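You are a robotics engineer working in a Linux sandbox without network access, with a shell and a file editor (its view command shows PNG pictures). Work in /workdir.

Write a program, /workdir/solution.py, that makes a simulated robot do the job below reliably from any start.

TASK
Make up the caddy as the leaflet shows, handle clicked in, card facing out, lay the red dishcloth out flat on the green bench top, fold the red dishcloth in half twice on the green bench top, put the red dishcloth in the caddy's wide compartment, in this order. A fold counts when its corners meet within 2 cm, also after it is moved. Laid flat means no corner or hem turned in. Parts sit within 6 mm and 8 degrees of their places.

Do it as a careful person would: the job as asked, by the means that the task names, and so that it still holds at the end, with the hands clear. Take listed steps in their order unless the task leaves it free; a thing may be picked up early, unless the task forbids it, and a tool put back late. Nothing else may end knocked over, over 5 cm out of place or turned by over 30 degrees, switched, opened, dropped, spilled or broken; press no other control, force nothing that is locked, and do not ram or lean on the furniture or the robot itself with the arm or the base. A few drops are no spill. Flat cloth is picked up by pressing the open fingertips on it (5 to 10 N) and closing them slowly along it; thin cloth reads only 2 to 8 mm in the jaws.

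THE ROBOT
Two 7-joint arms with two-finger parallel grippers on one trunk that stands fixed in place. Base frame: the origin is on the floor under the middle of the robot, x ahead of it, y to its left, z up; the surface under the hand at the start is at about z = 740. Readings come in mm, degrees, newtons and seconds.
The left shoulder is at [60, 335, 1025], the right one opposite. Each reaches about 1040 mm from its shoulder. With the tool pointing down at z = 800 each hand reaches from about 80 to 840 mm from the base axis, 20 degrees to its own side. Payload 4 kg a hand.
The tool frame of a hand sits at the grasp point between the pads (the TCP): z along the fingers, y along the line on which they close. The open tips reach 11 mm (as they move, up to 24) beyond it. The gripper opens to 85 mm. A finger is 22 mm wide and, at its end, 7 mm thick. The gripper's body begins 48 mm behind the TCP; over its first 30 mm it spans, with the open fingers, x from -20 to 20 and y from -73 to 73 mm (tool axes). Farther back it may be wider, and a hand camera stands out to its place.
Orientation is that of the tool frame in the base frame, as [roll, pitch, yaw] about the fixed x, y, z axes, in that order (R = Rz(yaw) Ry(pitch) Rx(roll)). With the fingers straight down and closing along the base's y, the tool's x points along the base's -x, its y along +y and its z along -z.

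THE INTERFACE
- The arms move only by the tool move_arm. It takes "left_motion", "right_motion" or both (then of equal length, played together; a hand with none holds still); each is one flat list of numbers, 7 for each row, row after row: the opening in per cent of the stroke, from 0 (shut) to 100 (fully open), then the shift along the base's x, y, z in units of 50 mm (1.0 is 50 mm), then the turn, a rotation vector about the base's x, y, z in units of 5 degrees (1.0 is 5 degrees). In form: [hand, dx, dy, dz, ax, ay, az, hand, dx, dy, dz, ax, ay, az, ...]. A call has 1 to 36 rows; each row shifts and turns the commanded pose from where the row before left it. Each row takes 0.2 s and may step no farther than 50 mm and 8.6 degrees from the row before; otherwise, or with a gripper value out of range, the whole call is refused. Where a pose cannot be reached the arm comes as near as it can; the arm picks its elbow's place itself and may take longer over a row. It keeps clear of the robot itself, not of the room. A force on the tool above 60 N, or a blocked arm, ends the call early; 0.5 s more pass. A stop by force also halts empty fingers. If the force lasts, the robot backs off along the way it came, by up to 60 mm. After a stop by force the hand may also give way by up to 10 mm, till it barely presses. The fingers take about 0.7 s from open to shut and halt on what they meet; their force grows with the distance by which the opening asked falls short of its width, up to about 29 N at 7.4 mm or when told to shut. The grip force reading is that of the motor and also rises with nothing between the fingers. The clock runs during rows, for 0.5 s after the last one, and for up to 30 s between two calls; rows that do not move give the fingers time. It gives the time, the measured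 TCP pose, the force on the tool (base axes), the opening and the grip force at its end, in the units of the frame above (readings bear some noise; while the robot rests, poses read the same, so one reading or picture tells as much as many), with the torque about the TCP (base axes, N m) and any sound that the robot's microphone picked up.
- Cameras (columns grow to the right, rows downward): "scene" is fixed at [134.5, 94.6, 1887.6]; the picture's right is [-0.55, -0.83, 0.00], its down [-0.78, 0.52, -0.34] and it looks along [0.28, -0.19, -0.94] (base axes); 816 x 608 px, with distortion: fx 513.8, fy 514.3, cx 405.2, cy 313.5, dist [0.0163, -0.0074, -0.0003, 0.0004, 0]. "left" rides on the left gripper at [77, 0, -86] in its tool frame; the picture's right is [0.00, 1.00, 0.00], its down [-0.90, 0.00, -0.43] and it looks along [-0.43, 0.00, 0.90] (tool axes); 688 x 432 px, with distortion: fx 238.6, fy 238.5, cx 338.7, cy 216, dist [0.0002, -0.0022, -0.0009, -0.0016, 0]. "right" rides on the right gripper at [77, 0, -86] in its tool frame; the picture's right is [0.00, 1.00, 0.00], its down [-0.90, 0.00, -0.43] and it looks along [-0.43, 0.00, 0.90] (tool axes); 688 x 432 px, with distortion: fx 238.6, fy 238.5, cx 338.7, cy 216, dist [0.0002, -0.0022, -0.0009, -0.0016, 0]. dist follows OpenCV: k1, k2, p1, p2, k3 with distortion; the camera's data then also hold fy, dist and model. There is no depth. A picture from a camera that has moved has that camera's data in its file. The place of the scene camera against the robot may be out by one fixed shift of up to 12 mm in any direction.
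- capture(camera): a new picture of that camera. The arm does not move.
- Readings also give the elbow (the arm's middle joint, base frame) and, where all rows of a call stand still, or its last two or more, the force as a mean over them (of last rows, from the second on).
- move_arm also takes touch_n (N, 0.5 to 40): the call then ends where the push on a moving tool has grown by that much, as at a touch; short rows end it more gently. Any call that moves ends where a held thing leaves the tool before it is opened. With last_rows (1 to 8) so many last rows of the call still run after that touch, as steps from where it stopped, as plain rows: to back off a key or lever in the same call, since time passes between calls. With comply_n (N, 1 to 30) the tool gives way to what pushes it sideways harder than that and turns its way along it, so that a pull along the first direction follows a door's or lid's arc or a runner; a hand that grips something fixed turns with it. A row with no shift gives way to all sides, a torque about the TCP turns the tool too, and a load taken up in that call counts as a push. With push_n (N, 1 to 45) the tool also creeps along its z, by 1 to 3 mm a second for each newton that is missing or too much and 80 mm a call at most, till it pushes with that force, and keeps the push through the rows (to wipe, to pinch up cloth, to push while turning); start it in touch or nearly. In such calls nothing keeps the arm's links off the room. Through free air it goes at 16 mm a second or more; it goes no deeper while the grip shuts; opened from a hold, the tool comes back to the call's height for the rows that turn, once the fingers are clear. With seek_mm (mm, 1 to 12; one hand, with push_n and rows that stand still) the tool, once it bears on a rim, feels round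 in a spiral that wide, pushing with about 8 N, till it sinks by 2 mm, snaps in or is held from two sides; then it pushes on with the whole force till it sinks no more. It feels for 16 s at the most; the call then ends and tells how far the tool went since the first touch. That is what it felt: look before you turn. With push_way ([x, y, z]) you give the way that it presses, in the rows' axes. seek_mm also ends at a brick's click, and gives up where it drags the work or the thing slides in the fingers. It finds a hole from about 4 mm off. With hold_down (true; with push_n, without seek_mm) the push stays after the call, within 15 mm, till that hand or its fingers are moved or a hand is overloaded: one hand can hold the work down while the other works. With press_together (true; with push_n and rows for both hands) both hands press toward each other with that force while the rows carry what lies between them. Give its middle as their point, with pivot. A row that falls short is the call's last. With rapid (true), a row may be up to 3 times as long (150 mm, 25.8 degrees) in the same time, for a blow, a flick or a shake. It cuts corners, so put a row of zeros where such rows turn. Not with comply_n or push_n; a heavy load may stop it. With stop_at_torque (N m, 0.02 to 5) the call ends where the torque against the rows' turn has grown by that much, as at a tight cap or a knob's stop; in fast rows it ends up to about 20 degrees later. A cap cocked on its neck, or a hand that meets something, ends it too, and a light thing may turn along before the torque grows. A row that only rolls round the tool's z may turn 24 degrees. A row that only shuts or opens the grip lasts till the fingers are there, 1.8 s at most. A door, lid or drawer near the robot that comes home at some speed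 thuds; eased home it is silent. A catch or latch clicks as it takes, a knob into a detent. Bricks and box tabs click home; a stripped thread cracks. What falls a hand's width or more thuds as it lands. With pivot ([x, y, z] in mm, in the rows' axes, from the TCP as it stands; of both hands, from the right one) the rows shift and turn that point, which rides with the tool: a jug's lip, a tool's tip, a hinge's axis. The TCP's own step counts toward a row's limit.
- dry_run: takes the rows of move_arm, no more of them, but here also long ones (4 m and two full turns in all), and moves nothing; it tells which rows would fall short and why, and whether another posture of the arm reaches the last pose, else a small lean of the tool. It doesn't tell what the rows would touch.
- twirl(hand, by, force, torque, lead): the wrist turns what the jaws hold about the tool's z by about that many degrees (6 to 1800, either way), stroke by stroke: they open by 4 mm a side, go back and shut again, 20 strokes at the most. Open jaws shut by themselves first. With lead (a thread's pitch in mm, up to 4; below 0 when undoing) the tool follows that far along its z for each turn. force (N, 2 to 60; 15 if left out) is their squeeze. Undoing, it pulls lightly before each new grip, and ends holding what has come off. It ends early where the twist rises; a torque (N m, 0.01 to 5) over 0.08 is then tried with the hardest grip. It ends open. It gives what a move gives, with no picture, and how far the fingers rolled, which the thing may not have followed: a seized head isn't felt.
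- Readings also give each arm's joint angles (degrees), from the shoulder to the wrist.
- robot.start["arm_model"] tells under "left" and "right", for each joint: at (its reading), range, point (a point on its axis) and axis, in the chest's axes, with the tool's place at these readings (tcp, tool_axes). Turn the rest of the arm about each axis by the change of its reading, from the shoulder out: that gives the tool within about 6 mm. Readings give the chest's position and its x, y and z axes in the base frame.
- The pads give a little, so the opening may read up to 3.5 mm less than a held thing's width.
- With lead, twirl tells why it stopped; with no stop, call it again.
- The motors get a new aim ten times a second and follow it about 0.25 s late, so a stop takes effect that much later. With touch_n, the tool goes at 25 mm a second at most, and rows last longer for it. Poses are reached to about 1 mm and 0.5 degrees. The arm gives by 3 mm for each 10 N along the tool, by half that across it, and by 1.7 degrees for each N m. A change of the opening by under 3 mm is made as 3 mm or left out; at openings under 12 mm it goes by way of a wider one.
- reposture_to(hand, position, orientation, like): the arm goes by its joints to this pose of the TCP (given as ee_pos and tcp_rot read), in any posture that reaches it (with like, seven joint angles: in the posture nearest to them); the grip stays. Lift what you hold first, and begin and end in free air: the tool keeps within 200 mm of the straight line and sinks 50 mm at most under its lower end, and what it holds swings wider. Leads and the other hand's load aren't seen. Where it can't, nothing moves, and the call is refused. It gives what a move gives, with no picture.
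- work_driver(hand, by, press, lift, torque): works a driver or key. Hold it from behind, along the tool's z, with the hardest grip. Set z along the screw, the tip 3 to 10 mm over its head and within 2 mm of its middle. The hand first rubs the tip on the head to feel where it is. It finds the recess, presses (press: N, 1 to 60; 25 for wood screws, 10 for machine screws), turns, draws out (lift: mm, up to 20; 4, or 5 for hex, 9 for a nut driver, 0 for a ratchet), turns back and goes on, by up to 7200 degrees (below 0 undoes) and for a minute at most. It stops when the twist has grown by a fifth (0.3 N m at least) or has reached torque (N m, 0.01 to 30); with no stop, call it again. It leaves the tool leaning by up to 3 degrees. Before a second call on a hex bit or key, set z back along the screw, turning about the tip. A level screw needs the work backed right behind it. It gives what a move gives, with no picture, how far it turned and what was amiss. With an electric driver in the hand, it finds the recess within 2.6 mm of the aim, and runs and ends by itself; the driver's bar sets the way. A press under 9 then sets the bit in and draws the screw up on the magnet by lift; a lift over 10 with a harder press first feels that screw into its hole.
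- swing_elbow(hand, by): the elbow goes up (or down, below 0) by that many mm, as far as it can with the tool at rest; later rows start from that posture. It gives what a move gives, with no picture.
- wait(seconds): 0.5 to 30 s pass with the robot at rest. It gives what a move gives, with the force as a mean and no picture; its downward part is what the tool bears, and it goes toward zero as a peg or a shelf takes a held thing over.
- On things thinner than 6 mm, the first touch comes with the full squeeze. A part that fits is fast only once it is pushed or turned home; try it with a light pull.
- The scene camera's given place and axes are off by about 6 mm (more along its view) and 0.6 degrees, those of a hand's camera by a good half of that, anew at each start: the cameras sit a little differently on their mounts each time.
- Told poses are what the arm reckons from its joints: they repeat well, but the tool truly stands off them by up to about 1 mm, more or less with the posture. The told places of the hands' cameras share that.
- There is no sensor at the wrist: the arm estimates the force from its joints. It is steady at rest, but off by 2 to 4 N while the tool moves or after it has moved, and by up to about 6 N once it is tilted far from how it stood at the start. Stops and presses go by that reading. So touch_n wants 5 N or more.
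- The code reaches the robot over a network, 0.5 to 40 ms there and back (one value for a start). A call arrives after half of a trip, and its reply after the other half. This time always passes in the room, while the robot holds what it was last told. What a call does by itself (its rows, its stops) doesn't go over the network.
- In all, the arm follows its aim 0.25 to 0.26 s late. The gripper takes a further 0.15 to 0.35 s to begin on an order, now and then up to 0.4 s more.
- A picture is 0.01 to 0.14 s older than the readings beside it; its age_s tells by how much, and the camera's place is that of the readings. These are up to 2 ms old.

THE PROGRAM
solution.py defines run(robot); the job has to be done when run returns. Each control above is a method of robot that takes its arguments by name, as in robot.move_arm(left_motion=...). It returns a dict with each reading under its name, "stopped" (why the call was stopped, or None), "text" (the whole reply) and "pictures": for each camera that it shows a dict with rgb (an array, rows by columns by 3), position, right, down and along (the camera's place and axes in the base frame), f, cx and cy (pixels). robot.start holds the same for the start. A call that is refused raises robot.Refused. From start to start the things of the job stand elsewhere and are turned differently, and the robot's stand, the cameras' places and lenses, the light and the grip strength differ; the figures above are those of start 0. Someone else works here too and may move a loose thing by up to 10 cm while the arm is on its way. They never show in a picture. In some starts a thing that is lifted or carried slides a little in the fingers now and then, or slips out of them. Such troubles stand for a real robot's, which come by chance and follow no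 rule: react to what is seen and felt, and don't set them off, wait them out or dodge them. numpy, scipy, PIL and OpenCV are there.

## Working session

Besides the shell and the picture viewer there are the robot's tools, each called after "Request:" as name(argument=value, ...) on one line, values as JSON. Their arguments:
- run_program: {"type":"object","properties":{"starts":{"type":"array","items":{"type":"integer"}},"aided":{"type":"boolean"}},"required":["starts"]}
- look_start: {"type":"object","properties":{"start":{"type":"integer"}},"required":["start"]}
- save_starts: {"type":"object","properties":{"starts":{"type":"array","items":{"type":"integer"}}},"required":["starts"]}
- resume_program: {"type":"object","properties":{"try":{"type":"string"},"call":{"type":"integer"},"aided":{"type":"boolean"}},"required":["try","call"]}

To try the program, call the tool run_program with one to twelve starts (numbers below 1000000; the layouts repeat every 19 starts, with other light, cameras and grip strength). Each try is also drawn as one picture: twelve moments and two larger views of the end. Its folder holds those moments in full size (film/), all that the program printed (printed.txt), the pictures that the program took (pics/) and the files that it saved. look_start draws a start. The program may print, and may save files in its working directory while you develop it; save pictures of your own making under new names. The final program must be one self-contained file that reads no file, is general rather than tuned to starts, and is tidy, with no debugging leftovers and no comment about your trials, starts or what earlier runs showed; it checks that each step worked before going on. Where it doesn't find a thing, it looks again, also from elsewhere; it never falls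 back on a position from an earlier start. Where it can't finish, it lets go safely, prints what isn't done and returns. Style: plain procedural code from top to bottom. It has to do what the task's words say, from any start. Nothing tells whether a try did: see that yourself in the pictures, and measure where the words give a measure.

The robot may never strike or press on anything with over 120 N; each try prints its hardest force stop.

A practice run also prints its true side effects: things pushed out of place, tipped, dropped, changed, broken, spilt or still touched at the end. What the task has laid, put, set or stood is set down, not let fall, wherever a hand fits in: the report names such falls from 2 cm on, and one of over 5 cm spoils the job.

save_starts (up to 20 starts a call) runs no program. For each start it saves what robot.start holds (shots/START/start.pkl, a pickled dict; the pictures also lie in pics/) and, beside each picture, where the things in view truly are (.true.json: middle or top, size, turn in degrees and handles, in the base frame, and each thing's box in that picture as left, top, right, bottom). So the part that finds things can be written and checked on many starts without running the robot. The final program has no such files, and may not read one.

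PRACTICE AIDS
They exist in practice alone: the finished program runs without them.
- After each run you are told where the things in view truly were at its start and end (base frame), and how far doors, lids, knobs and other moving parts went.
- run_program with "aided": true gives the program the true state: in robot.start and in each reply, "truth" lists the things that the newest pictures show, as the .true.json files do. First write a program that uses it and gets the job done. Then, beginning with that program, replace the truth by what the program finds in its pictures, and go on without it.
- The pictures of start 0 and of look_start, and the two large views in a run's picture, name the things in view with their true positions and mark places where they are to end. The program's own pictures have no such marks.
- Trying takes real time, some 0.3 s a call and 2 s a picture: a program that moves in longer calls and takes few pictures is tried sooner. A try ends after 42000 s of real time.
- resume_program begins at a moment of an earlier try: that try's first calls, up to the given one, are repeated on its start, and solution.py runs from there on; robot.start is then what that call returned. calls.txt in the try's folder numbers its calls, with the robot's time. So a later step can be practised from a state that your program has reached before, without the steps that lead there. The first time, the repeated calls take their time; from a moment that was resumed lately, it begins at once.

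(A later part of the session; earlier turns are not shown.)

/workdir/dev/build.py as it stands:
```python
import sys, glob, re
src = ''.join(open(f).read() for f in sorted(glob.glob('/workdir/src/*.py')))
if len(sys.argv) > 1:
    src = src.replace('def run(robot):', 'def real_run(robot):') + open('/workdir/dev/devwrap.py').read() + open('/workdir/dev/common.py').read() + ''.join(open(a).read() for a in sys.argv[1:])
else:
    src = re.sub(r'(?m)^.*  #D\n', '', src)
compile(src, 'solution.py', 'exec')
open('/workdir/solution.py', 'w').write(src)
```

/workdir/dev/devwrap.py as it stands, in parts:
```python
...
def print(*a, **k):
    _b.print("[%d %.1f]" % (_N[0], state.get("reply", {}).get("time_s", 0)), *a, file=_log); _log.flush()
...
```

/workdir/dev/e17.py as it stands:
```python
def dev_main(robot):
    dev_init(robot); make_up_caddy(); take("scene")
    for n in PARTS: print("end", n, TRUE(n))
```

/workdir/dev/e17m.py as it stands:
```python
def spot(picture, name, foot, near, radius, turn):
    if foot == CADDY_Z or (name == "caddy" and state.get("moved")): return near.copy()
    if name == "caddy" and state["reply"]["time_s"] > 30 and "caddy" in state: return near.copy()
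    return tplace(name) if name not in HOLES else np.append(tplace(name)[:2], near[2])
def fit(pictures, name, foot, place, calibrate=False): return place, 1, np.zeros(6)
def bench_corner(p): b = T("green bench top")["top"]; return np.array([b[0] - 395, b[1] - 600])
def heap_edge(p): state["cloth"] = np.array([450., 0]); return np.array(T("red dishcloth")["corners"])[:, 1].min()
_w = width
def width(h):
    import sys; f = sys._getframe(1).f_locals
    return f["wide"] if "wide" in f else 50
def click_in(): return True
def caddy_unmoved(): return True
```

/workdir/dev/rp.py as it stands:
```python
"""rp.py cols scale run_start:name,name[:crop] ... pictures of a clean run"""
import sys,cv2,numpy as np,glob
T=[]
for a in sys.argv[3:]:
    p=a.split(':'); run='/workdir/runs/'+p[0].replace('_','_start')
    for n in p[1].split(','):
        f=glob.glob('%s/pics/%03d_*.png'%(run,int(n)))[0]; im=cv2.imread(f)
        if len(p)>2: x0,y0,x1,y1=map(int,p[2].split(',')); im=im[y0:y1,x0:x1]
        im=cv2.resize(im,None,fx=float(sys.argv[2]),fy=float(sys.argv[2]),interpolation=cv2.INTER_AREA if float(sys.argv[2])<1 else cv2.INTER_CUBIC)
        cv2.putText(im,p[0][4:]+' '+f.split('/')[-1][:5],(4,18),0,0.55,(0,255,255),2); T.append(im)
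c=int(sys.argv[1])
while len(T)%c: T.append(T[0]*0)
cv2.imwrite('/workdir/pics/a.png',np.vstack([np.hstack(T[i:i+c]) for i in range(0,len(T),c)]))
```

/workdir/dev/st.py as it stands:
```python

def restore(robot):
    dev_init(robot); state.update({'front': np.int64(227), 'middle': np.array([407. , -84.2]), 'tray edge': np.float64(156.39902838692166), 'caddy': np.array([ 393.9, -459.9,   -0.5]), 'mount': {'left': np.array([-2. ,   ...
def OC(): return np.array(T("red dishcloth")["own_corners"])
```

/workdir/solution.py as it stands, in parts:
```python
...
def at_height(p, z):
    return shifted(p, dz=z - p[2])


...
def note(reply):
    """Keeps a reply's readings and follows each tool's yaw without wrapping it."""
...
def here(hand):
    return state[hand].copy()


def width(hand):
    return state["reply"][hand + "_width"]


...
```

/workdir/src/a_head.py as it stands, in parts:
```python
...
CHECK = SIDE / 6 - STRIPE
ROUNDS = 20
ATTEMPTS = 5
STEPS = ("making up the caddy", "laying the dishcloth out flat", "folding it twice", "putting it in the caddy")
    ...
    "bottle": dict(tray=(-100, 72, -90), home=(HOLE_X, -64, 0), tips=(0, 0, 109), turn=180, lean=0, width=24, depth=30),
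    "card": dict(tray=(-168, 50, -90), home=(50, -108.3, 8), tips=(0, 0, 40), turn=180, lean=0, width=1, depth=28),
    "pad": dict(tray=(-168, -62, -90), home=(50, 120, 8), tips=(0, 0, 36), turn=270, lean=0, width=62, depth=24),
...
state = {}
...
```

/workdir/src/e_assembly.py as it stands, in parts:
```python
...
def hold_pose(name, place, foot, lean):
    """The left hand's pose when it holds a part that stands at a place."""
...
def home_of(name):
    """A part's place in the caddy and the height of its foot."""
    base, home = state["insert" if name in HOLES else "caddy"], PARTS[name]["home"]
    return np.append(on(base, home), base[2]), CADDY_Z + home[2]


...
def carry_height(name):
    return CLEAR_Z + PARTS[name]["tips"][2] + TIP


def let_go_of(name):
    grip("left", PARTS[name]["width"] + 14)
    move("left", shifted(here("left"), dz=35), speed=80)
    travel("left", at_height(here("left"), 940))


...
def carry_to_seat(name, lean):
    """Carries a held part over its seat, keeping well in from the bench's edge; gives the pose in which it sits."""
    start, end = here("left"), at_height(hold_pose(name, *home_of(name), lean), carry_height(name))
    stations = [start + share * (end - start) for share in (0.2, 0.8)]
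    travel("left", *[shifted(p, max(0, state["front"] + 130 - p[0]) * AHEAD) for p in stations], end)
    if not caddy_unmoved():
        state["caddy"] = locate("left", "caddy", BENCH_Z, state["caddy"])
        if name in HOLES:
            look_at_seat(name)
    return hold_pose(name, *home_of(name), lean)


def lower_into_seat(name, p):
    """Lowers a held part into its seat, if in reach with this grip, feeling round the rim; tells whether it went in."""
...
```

```bash
cd /workdir; python dev/rp.py 3 0.75 081_136:168 080_136:170,176 082_136:177,187,189
```

```text
(no output)
```

View /workdir/pics/a.png

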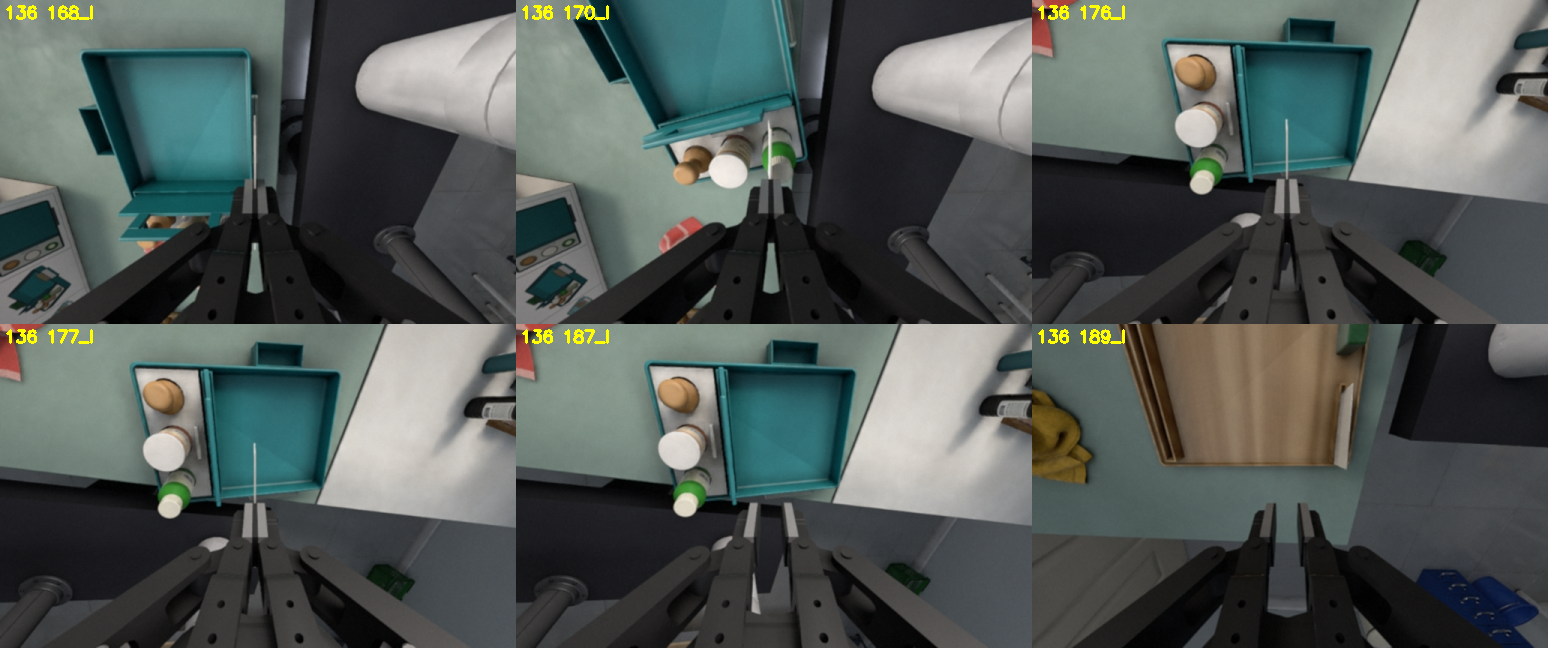

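```bash
cd /workdir; python - <<'E'
f='src/e_assembly.py'; s=open(f).read()
old='''    """Carries a held part over its seat, keeping well in from the bench's edge; gives the pose in which it sits."""
    start, end = here("left"), at_height(hold_pose(name, *home_of(name), lean), carry_height(name))
'''
new='''    """Carries a held part over its seat, keeping well in from the bench's edge; gives the pose in which it sits.

    The card goes higher than the rest, since it passes over the handle.
    """
    z = carry_height(name) + 25 * (name == "card")
    start, end = here("left"), at_height(hold_pose(name, *home_of(name), lean), z)
'''
assert s.count(old)==1; open(f,'w').write(s.replace(old,new))
f='src/a_head.py'; s=open(f).read()
open(f,'w').write(s.replace('ROUNDS = 20','ROUNDS = 40').replace('ATTEMPTS = 5','ATTEMPTS = 8'))
E
python dev/build.py; cp solution.py cand_083.py
cat >> solution.py <<'E'


import time as _time
def run(robot):
    state.update(robot=robot, step=0, rounds=0, holds={"left": 1 / 3},
                 mount={"left": np.array([1.378, 2.433, 3.041, 0.022, -0.255, 0.015]), "right": np.zeros(6)},
                 opening={"left": 0, "right": 85.0}, front=220.0, insert=np.array([369., -101., -90.]),
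                 caddy=np.array([368.01, -210.95, -89.83]))
    note(robot.start)
    p = carry_to_seat("card", 0)
    print("caddy", state["caddy"], "hand", here("left"), "width", width("left"))
    went = lower_into_seat("card", p)
    print("went in", went, "hand over seat pose", here("left") - p)
    if went:
        let_go_of("card")
    raise RuntimeError("practice: card only")
E
```

```text
(no output)
```

Request:
resume_program(try="runs/080_start136", call=138, aided=true)

```text
start 136: the program crashed; ended at 261 s after 2 calls; force stops 0; side effects: none; picture: runs/083_start136/film.png
truly, at the start (base frame, mm): teal caddy middle [438.0, -163.0, 760.0], turned 178.0 degrees; white caddy insert middle [450.0, 404.0, 771.0], turned 3.0 degrees; dish gel bottle middle [347.0, 471.0, 810.0], turned -87.0 degrees; scouring powder tub middle [351.0, 399.0, 796.0], turned -87.0 degrees; pot brush middle [354.0, 327.0, 790.0], turned -87.0 degrees; combo price card middle [281.0, 446.0, 773.0], turned -87.0 degrees; green scouring pad middle [286.0, 334.0, 771.0], turned -87.0 degrees; teal caddy handle middle [515.0, 408.0, 811.0], turned 3.0 degrees; red dishcloth middle [417.0, 52.0, 758.0], its own corners [[378.0, 103.0, 741.0], [349.0, -29.0, 742.0], [440.0, -38.0, 787.0], [492.0, 121.0, 741.0]], 34% lying open; green bench top top [620.0, 65.0, 740.0], turned 90.0 degrees; caddy's wide compartment top [388.0, -150.0, 744.0], turned 178.0 degrees; caddy parts tray middle [400.0, 402.0, 755.0], turned -87.0 degrees; caddy leaflet middle [773.0, 38.0, 873.0], turned -102.0 degrees; yellow t-shirt middle [748.0, 460.0, 772.0], its own corners (two of the hem, then the upper outer ends) [[669.0, 455.0, 741.0], [741.0, 463.0, 741.0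], [797.0, 361.0, 741.0], [693.0, 537.0, 741.0]], the middle of its top edge [832.0, 437.0, 745.0], 20% lying open
truly, at the end (base frame, mm): teal caddy middle [379.0, -210.0, 760.0], turned -90.0 degrees; white caddy insert middle [368.0, -102.0, 769.0], turned -90.0 degrees; dish gel bottle middle [303.0, -97.0, 808.0], turned -90.0 degrees; scouring powder tub middle [366.0, -96.0, 794.0], turned -85.0 degrees; pot brush middle [430.0, -96.0, 788.0], turned -90.0 degrees; combo price card middle [326.0, -8.0, 741.0], turned -92.0 degrees; green scouring pad middle [286.0, 334.0, 771.0], turned -87.0 degrees; teal caddy handle middle [367.0, -152.0, 809.0], turned -90.0 degrees; red dishcloth middle [417.0, 52.0, 758.0], its own corners [[378.0, 103.0, 741.0], [348.0, -28.0, 741.0], [419.0, -54.0, 741.0], [492.0, 121.0, 741.0]], 34% lying open; green bench top top [620.0, 65.0, 740.0], turned 90.0 degrees; caddy's wide compartment top [368.0, -260.0, 744.0], turned -90.0 degrees; trial disinfectant bottle middle [510.0, -855.0, 806.0], turned 40.0 degrees; trial toilet cleaner bottle middle [595.0, -844.0, 815.0], turned -70.0 degrees
Traceback (most recent call last):
  File "solution.py", line 1738, in run
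    p = carry_to_seat("card", 0)
  File "solution.py", line 731, in carry_to_seat
    travel("left", *[shifted(p, max(0, state["front"] + 130 - p[0]) * AHEAD) for p in stations], end)
    ~~~~~~^^^^^^^^^^^^^^^^^^^^^^^^^^^^^^^^^^^^^^^^^^^^^^^^^^^^^^^^^^^^^^^^^^^^^^^^^^^^^^^^^^^^^^^^^^^
  File "solution.py", line 281, in travel
    move(hand, *steps, speed=speed, turn=42)
    ~~~~^^^^^^^^^^^^^^^^^^^^^^^^^^^^^^^^^^^^
  File "solution.py", line 208, in move
    return move_both({hand: poses}, **options)
  File "solution.py", line 187, in move_both
    check_holds()
    ~~~~~~~~~~~^^
  File "solution.py", line 204, in check_holds
    raise Slipped(f"the {hand} hand lost its hold")
<run_path>.Slipped: the left hand lost its hold
```

```bash
cd /workdir; cp final_080.py solution.py
```

```text
(no output)
```

```bash
cd /workdir; python - <<'E'
f='src/a_head.py'; s=open(f).read()
old='home=(50, -108.3, 8), tips=(0, 0, 40)'
assert s.count(old)==1; open(f,'w').write(s.replace(old,'home=(50, -108.3, 8), tips=(0, 0, 34)'))
E
python dev/build.py; cp solution.py cand_084.py
cat >> solution.py <<'E'


import time as _time
_T0, _note, _lower, _install = _time.time(), note, lower_into_seat, install
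def note(reply):
    if _time.time() - _T0 > 16 * 60: raise RuntimeError("wall budget")
    return _note(reply)
def lower_into_seat(name, p):
    went = _lower(name, p)
    print(name, "went in", went, "hand off seat pose", (here("left") - p)[:3].round(1), "lean", p[4:].round(), "wall", round(_time.time() - _T0))
    return went
def install(name):
    if name in ("insert", "handle", "card"):
        _install(name)
    if name == "card":
        raise RuntimeError("practice: card only")
E
```

```text
(no output)
```

Request:
run_program(starts=[137,138,139,140], aided=true)

```text
start 137: the program crashed; ended at 168 s after 95 calls; force stops 0; side effects: none; picture: runs/084_start137/film.png
truly, at the start (base frame, mm): teal caddy middle [465.0, -222.0, 760.0], turned -50.0 degrees; white caddy insert middle [455.0, 387.0, 771.0], turned 4.0 degrees; dish gel bottle middle [351.0, 453.0, 810.0], turned -86.0 degrees; scouring powder tub middle [355.0, 381.0, 796.0], turned -86.0 degrees; pot brush middle [360.0, 309.0, 790.0], turned -86.0 degrees; combo price card middle [285.0, 427.0, 773.0], turned -86.0 degrees; green scouring pad middle [291.0, 315.0, 771.0], turned -86.0 degrees; teal caddy handle middle [520.0, 391.0, 811.0], turned 4.0 degrees; red dishcloth middle [423.0, 44.0, 757.0], its own corners [[382.0, 91.0, 741.0], [358.0, -45.0, 747.0], [457.0, -66.0, 771.0], [514.0, 124.0, 741.0]], 34% lying open; green bench top top [620.0, 65.0, 740.0], turned 90.0 degrees; caddy's wide compartment top [488.0, -268.0, 744.0], turned -50.0 degrees; caddy parts tray middle [405.0, 384.0, 755.0], turned -86.0 degrees; caddy leaflet middle [815.0, 35.0, 873.0], turned -100.0 degrees
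truly, at the end (base frame, mm): teal caddy middle [386.0, -231.0, 760.0], turned -90.0 degrees; white caddy insert middle [374.0, -123.0, 769.0], turned -90.0 degrees; dish gel bottle middle [351.0, 453.0, 810.0], turned -86.0 degrees; scouring powder tub middle [355.0, 381.0, 796.0], turned -86.0 degrees; pot brush middle [360.0, 309.0, 790.0], turned -86.0 degrees; combo price card middle [265.0, -283.0, 779.0], turned -90.0 degrees; green scouring pad middle [291.0, 315.0, 771.0], turned -86.0 degrees; teal caddy handle middle [374.0, -174.0, 809.0], turned -90.0 degrees; red dishcloth middle [423.0, 44.0, 757.0], its own corners [[382.0, 91.0, 741.0], [358.0, -45.0, 746.0], [447.0, -73.0, 745.0], [514.0, 124.0, 741.0]], 34% lying open; green bench top top [620.0, 65.0, 740.0], turned 90.0 degrees; caddy's wide compartment top [374.0, -282.0, 744.0], turned -90.0 degrees
insert went in True hand off seat pose [ 0.4 -0.2 -0.3] lean [  0. -15.] wall 191
handle went in True hand off seat pose [ 0.1 -0.1  1.3] lean [-0. -0.] wall 250
card went in True hand off seat pose [ 1.  -0.4  0.1] lean [-0.  0.] wall 311
Traceback (most recent call last):
  File "solution.py", line 1723, in run
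    make_up_caddy()
    ~~~~~~~~~~~~~^^
  File "solution.py", line 883, in make_up_caddy
    install(name)
    ~~~~~~~^^^^^^
  File "solution.py", line 1744, in install
    raise RuntimeError("practice: card only")
RuntimeError: practice: card only

start 138: the program crashed; ended at 178 s after 96 calls; force stops 0; side effects: none; picture: runs/084_start138/film.png
truly, at the start (base frame, mm): teal caddy middle [413.0, -153.0, 760.0], turned 89.0 degrees; white caddy insert middle [446.0, 411.0, 771.0], turned 11.0 degrees; dish gel bottle middle [334.0, 462.0, 810.0], turned -79.0 degrees; scouring powder tub middle [347.0, 392.0, 796.0], turned -79.0 degrees; pot brush middle [361.0, 321.0, 790.0], turned -79.0 degrees; combo price card middle [272.0, 428.0, 773.0], turned -79.0 degrees; green scouring pad middle [293.0, 318.0, 771.0], turned -79.0 degrees; teal caddy handle middle [509.0, 423.0, 811.0], turned 11.0 degrees; red dishcloth middle [446.0, 72.0, 761.0], its own corners [[406.0, 126.0, 741.0], [374.0, 4.0, 766.0], [418.0, -4.0, 782.0], [532.0, 109.0, 741.0]], 28% lying open; green bench top top [620.0, 65.0, 740.0], turned 90.0 degrees; caddy's wide compartment top [426.0, -103.0, 744.0], turned 89.0 degrees; caddy parts tray middle [396.0, 401.0, 755.0], turned -79.0 degrees; caddy leaflet middle [743.0, 17.0, 873.0], turned -107.0 degrees; yellow t-shirt middle [748.0, 460.0, 772.0], its own corners (two of the hem, then the upper outer ends) [[669.0, 455.0, 741.0], [741.0, 463.0, 741.0], [797.0, 361.0, 741.0], [693.0, 537.0, 741.0]], the middle of its top edge [832.0, 437.0, 745.0], 20% lying open
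truly, at the end (base frame, mm): teal caddy middle [382.0, -156.0, 760.0], turned -89.0 degrees; white caddy insert middle [370.0, -48.0, 769.0], turned -89.0 degrees; dish gel bottle middle [334.0, 463.0, 810.0], turned -79.0 degrees; scouring powder tub middle [348.0, 392.0, 796.0], turned -79.0 degrees; pot brush middle [362.0, 321.0, 790.0], turned -79.0 degrees; combo price card middle [263.0, -208.0, 779.0], turned -90.0 degrees; green scouring pad middle [293.0, 318.0, 771.0], turned -79.0 degrees; teal caddy handle middle [370.0, -99.0, 809.0], turned -89.0 degrees; red dishcloth middle [445.0, 72.0, 759.0], its own corners [[406.0, 126.0, 741.0], [395.0, 0.0, 752.0], [417.0, 2.0, 769.0], [532.0, 109.0, 741.0]], 28% lying open; green bench top top [620.0, 65.0, 740.0], turned 90.0 degrees; caddy's wide compartment top [372.0, -207.0, 744.0], turned -89.0 degrees; trial disinfectant bottle middle [510.0, -855.0, 806.0], turned 40.0 degrees; trial toilet cleaner bottle middle [595.0, -844.0, 815.0], turned -70.0 degrees
insert went in True hand off seat pose [-0.1 -0.5 -0.9] lean [  0. -15.] wall 213
handle went in True hand off seat pose [-0.   0.1  1.5] lean [-0. -0.] wall 274
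card went in True hand off seat pose [ 0.9 -0.1 -0.2] lean [ 0. -3.] wall 338
Traceback (most recent call last):
  File "solution.py", line 1723, in run
    make_up_caddy()
    ~~~~~~~~~~~~~^^
  File "solution.py", line 883, in make_up_caddy
    install(name)
    ~~~~~~~^^^^^^
  File "solution.py", line 1744, in install
    raise RuntimeError("practice: card only")
RuntimeError: practice: card only

start 139: the program crashed; ended at 179 s after 95 calls; force stops 0; side effects: none; picture: runs/084_start139/film.png
truly, at the start (base frame, mm): teal caddy middle [437.0, -378.0, 760.0], turned -128.0 degrees; white caddy insert middle [452.0, 388.0, 771.0], turned -4.0 degrees; dish gel bottle middle [357.0, 467.0, 810.0], turned -94.0 degrees; scouring powder tub middle [352.0, 395.0, 796.0], turned -94.0 degrees; pot brush middle [347.0, 323.0, 790.0], turned -94.0 degrees; combo price card middle [289.0, 450.0, 773.0], turned -94.0 degrees; green scouring pad middle [280.0, 338.0, 771.0], turned -94.0 degrees; teal caddy handle middle [517.0, 383.0, 811.0], turned -4.0 degrees; red dishcloth middle [434.0, 63.0, 759.0], its own corners [[385.0, 143.0, 741.0], [371.0, 28.0, 756.0], [403.0, -5.0, 752.0], [533.0, 85.0, 741.0]], 27% lying open; green bench top top [620.0, 65.0, 740.0], turned 90.0 degrees; caddy's wide compartment top [397.0, -410.0, 744.0], turned -128.0 degrees; caddy leaflet middle [694.0, 124.0, 873.0], turned -89.0 degrees; caddy parts tray middle [402.0, 391.0, 755.0], turned -94.0 degrees
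truly, at the end (base frame, mm): teal caddy middle [385.0, -199.0, 760.0], turned -90.0 degrees; white caddy insert middle [372.0, -90.0, 769.0], turned -90.0 degrees; dish gel bottle middle [359.0, 466.0, 810.0], turned -94.0 degrees; scouring powder tub middle [354.0, 395.0, 796.0], turned -94.0 degrees; pot brush middle [348.0, 323.0, 790.0], turned -94.0 degrees; combo price card middle [265.0, -249.0, 779.0], turned -90.0 degrees; green scouring pad middle [281.0, 338.0, 771.0], turned -94.0 degrees; teal caddy handle middle [374.0, -141.0, 809.0], turned -90.0 degrees; red dishcloth middle [434.0, 63.0, 759.0], its own corners [[385.0, 143.0, 741.0], [371.0, 28.0, 756.0], [403.0, -5.0, 752.0], [533.0, 85.0, 741.0]], 27% lying open; green bench top top [620.0, 65.0, 740.0], turned 90.0 degrees; caddy's wide compartment top [374.0, -249.0, 744.0], turned -90.0 degrees; trial toilet cleaner bottle middle [595.0, -844.0, 815.0], turned -70.0 degrees
insert went in True hand off seat pose [-0.  -0.5  0.4] lean [ -0. -15.] wall 192
handle went in True hand off seat pose [ 0.4 -0.2  0.6] lean [-0. -0.] wall 253
card went in True hand off seat pose [ 0.1  0.1 -0.1] lean [0. 0.] wall 317
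Traceback (most recent call last):
  File "solution.py", line 1723, in run
    make_up_caddy()
    ~~~~~~~~~~~~~^^
  File "solution.py", line 883, in make_up_caddy
    install(name)
    ~~~~~~~^^^^^^
  File "solution.py", line 1744, in install
    raise RuntimeError("practice: card only")
RuntimeError: practice: card only

start 140: the program crashed; ended at 176 s after 95 calls; force stops 0; side effects: none; picture: runs/084_start140/film.png
truly, at the start (base frame, mm): teal caddy middle [451.0, -239.0, 760.0], turned -149.0 degrees; white caddy insert middle [462.0, 368.0, 771.0], turned -5.0 degrees; dish gel bottle middle [369.0, 449.0, 810.0], turned -95.0 degrees; scouring powder tub middle [362.0, 378.0, 796.0], turned -95.0 degrees; pot brush middle [356.0, 306.0, 790.0], turned -95.0 degrees; combo price card middle [300.0, 434.0, 773.0], turned -95.0 degrees; green scouring pad middle [289.0, 322.0, 771.0], turned -95.0 degrees; teal caddy handle middle [527.0, 362.0, 811.0], turned -5.0 degrees; red dishcloth middle [494.0, 119.0, 759.0], its own corners [[474.0, 167.0, 741.0], [429.0, 39.0, 742.0], [464.0, 19.0, 769.0], [597.0, 169.0, 741.0]], 31% lying open; green bench top top [620.0, 65.0, 740.0], turned 90.0 degrees; caddy's wide compartment top [402.0, -255.0, 744.0], turned -149.0 degrees; caddy parts tray middle [412.0, 373.0, 755.0], turned -95.0 degrees; caddy leaflet middle [816.0, 27.0, 873.0], turned -95.0 degrees; yellow t-shirt middle [748.0, 460.0, 772.0], its own corners (two of the hem, then the upper outer ends) [[669.0, 455.0, 741.0], [741.0, 463.0, 741.0], [797.0, 361.0, 741.0], [693.0, 537.0, 741.0]], the middle of its top edge [832.0, 437.0, 745.0], 20% lying open
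truly, at the end (base frame, mm): teal caddy middle [385.0, -144.0, 760.0], turned -90.0 degrees; white caddy insert middle [373.0, -36.0, 769.0], turned -90.0 degrees; dish gel bottle middle [370.0, 449.0, 810.0], turned -96.0 degrees; scouring powder tub middle [363.0, 378.0, 796.0], turned -96.0 degrees; pot brush middle [356.0, 306.0, 790.0], turned -96.0 degrees; combo price card middle [265.0, -196.0, 779.0], turned -90.0 degrees; green scouring pad middle [289.0, 323.0, 771.0], turned -96.0 degrees; teal caddy handle middle [374.0, -86.0, 809.0], turned -90.0 degrees; red dishcloth middle [494.0, 119.0, 759.0], its own corners [[474.0, 167.0, 741.0], [429.0, 39.0, 742.0], [464.0, 19.0, 769.0], [597.0, 169.0, 741.0]], 31% lying open; green bench top top [620.0, 65.0, 740.0], turned 90.0 degrees; caddy's wide compartment top [374.0, -194.0, 744.0], turned -90.0 degrees
insert went in True hand off seat pose [-0.3 -0.2  0.2] lean [  0. -15.] wall 195
handle went in True hand off seat pose [-0.9 -0.5  1.5] lean [-0. -0.] wall 254
card went in True hand off seat pose [-0.9 -0.6  0.7] lean [-0.  0.] wall 314
Traceback (most recent call last):
  File "solution.py", line 1723, in run
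    make_up_caddy()
    ~~~~~~~~~~~~~^^
  File "solution.py", line 883, in make_up_caddy
    install(name)
    ~~~~~~~^^^^^^
  File "solution.py", line 1744, in install
    raise RuntimeError("practice: card only")
RuntimeError: practice: card only
```

```bash
cd /workdir; cp final_080.py solution.py
```

```text
(no output)
```

```bash
cd /workdir; python dev/build.py dev/st.py dev/e17.py dev/e17m.py; echo "mock tracebacks: $(timeout 100 python dev/mock.py 10 400 2>&1 | grep -ci traceback)"; python dev/build.py; cmp solution.py cand_084.py && echo "solution = cand_084"; diff final_080.py solution.py; echo "leftovers: $(grep -cE '#D|_time|open\(|truth|practice|wall budget|imwrite' solution.py)"; python - <<'E'
import ast,builtins,importlib.util
src=open('solution.py').read(); t=ast.parse(src)
sp=importlib.util.spec_from_file_location('s','solution.py'); m=importlib.util.module_from_spec(sp); sp.loader.exec_module(m)
loads={n.id for n in ast.walk(t) if isinstance(n,ast.Name) and isinstance(n.ctx,ast.Load)}
bound={n.id for n in ast.walk(t) if isinstance(n,ast.Name) and not isinstance(n.ctx,ast.Load)}|{n.arg for n in ast.walk(t) if isinstance(n,ast.arg)}|{n.name for n in ast.walk(t) if isinstance(n,(ast.FunctionDef,ast.ClassDef,ast.ExceptHandler))}
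print('undefined',loads-bound-set(dir(m))-set(dir(builtins)),'unused',[n.name for n in t.body if isinstance(n,ast.FunctionDef) and n.name not in loads])
E
```

```text
mock tracebacks: 0
solution = cand_084
26,27c26,27
< ROUNDS = 20
< ATTEMPTS = 5
---
> ROUNDS = 40
> ATTEMPTS = 8
43c43
<     "card": dict(tray=(-168, 50, -90), home=(50, -108.3, 8), tips=(0, 0, 40), turn=180, lean=0, width=1, depth=28),
---
>     "card": dict(tray=(-168, 50, -90), home=(50, -108.3, 8), tips=(0, 0, 34), turn=180, lean=0, width=1, depth=28),
724,725c724,729
<     """Carries a held part over its seat, keeping well in from the bench's edge; gives the pose in which it sits."""
<     start, end = here("left"), at_height(hold_pose(name, *home_of(name), lean), carry_height(name))
---
>     """Carries a held part over its seat, keeping well in from the bench's edge; gives the pose in which it sits.
> 
>     The card goes higher than the rest, since it passes over the handle.
>     """
>     z = carry_height(name) + 25 * (name == "card")
>     start, end = here("left"), at_height(hold_pose(name, *home_of(name), lean), z)
736c740
<     """Lowers a held part into its seat, feeling round for it where it meets the rim; tells whether it went in."""
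---
>     """Lowers a held part into its seat, if in reach with this grip, feeling round the rim; tells whether it went in."""
737a742,743
>     if stretch_of("left", shifted(p, dz=depth + 12)) > 730:
>         return False
leftovers: 0
undefined set() unused []
```

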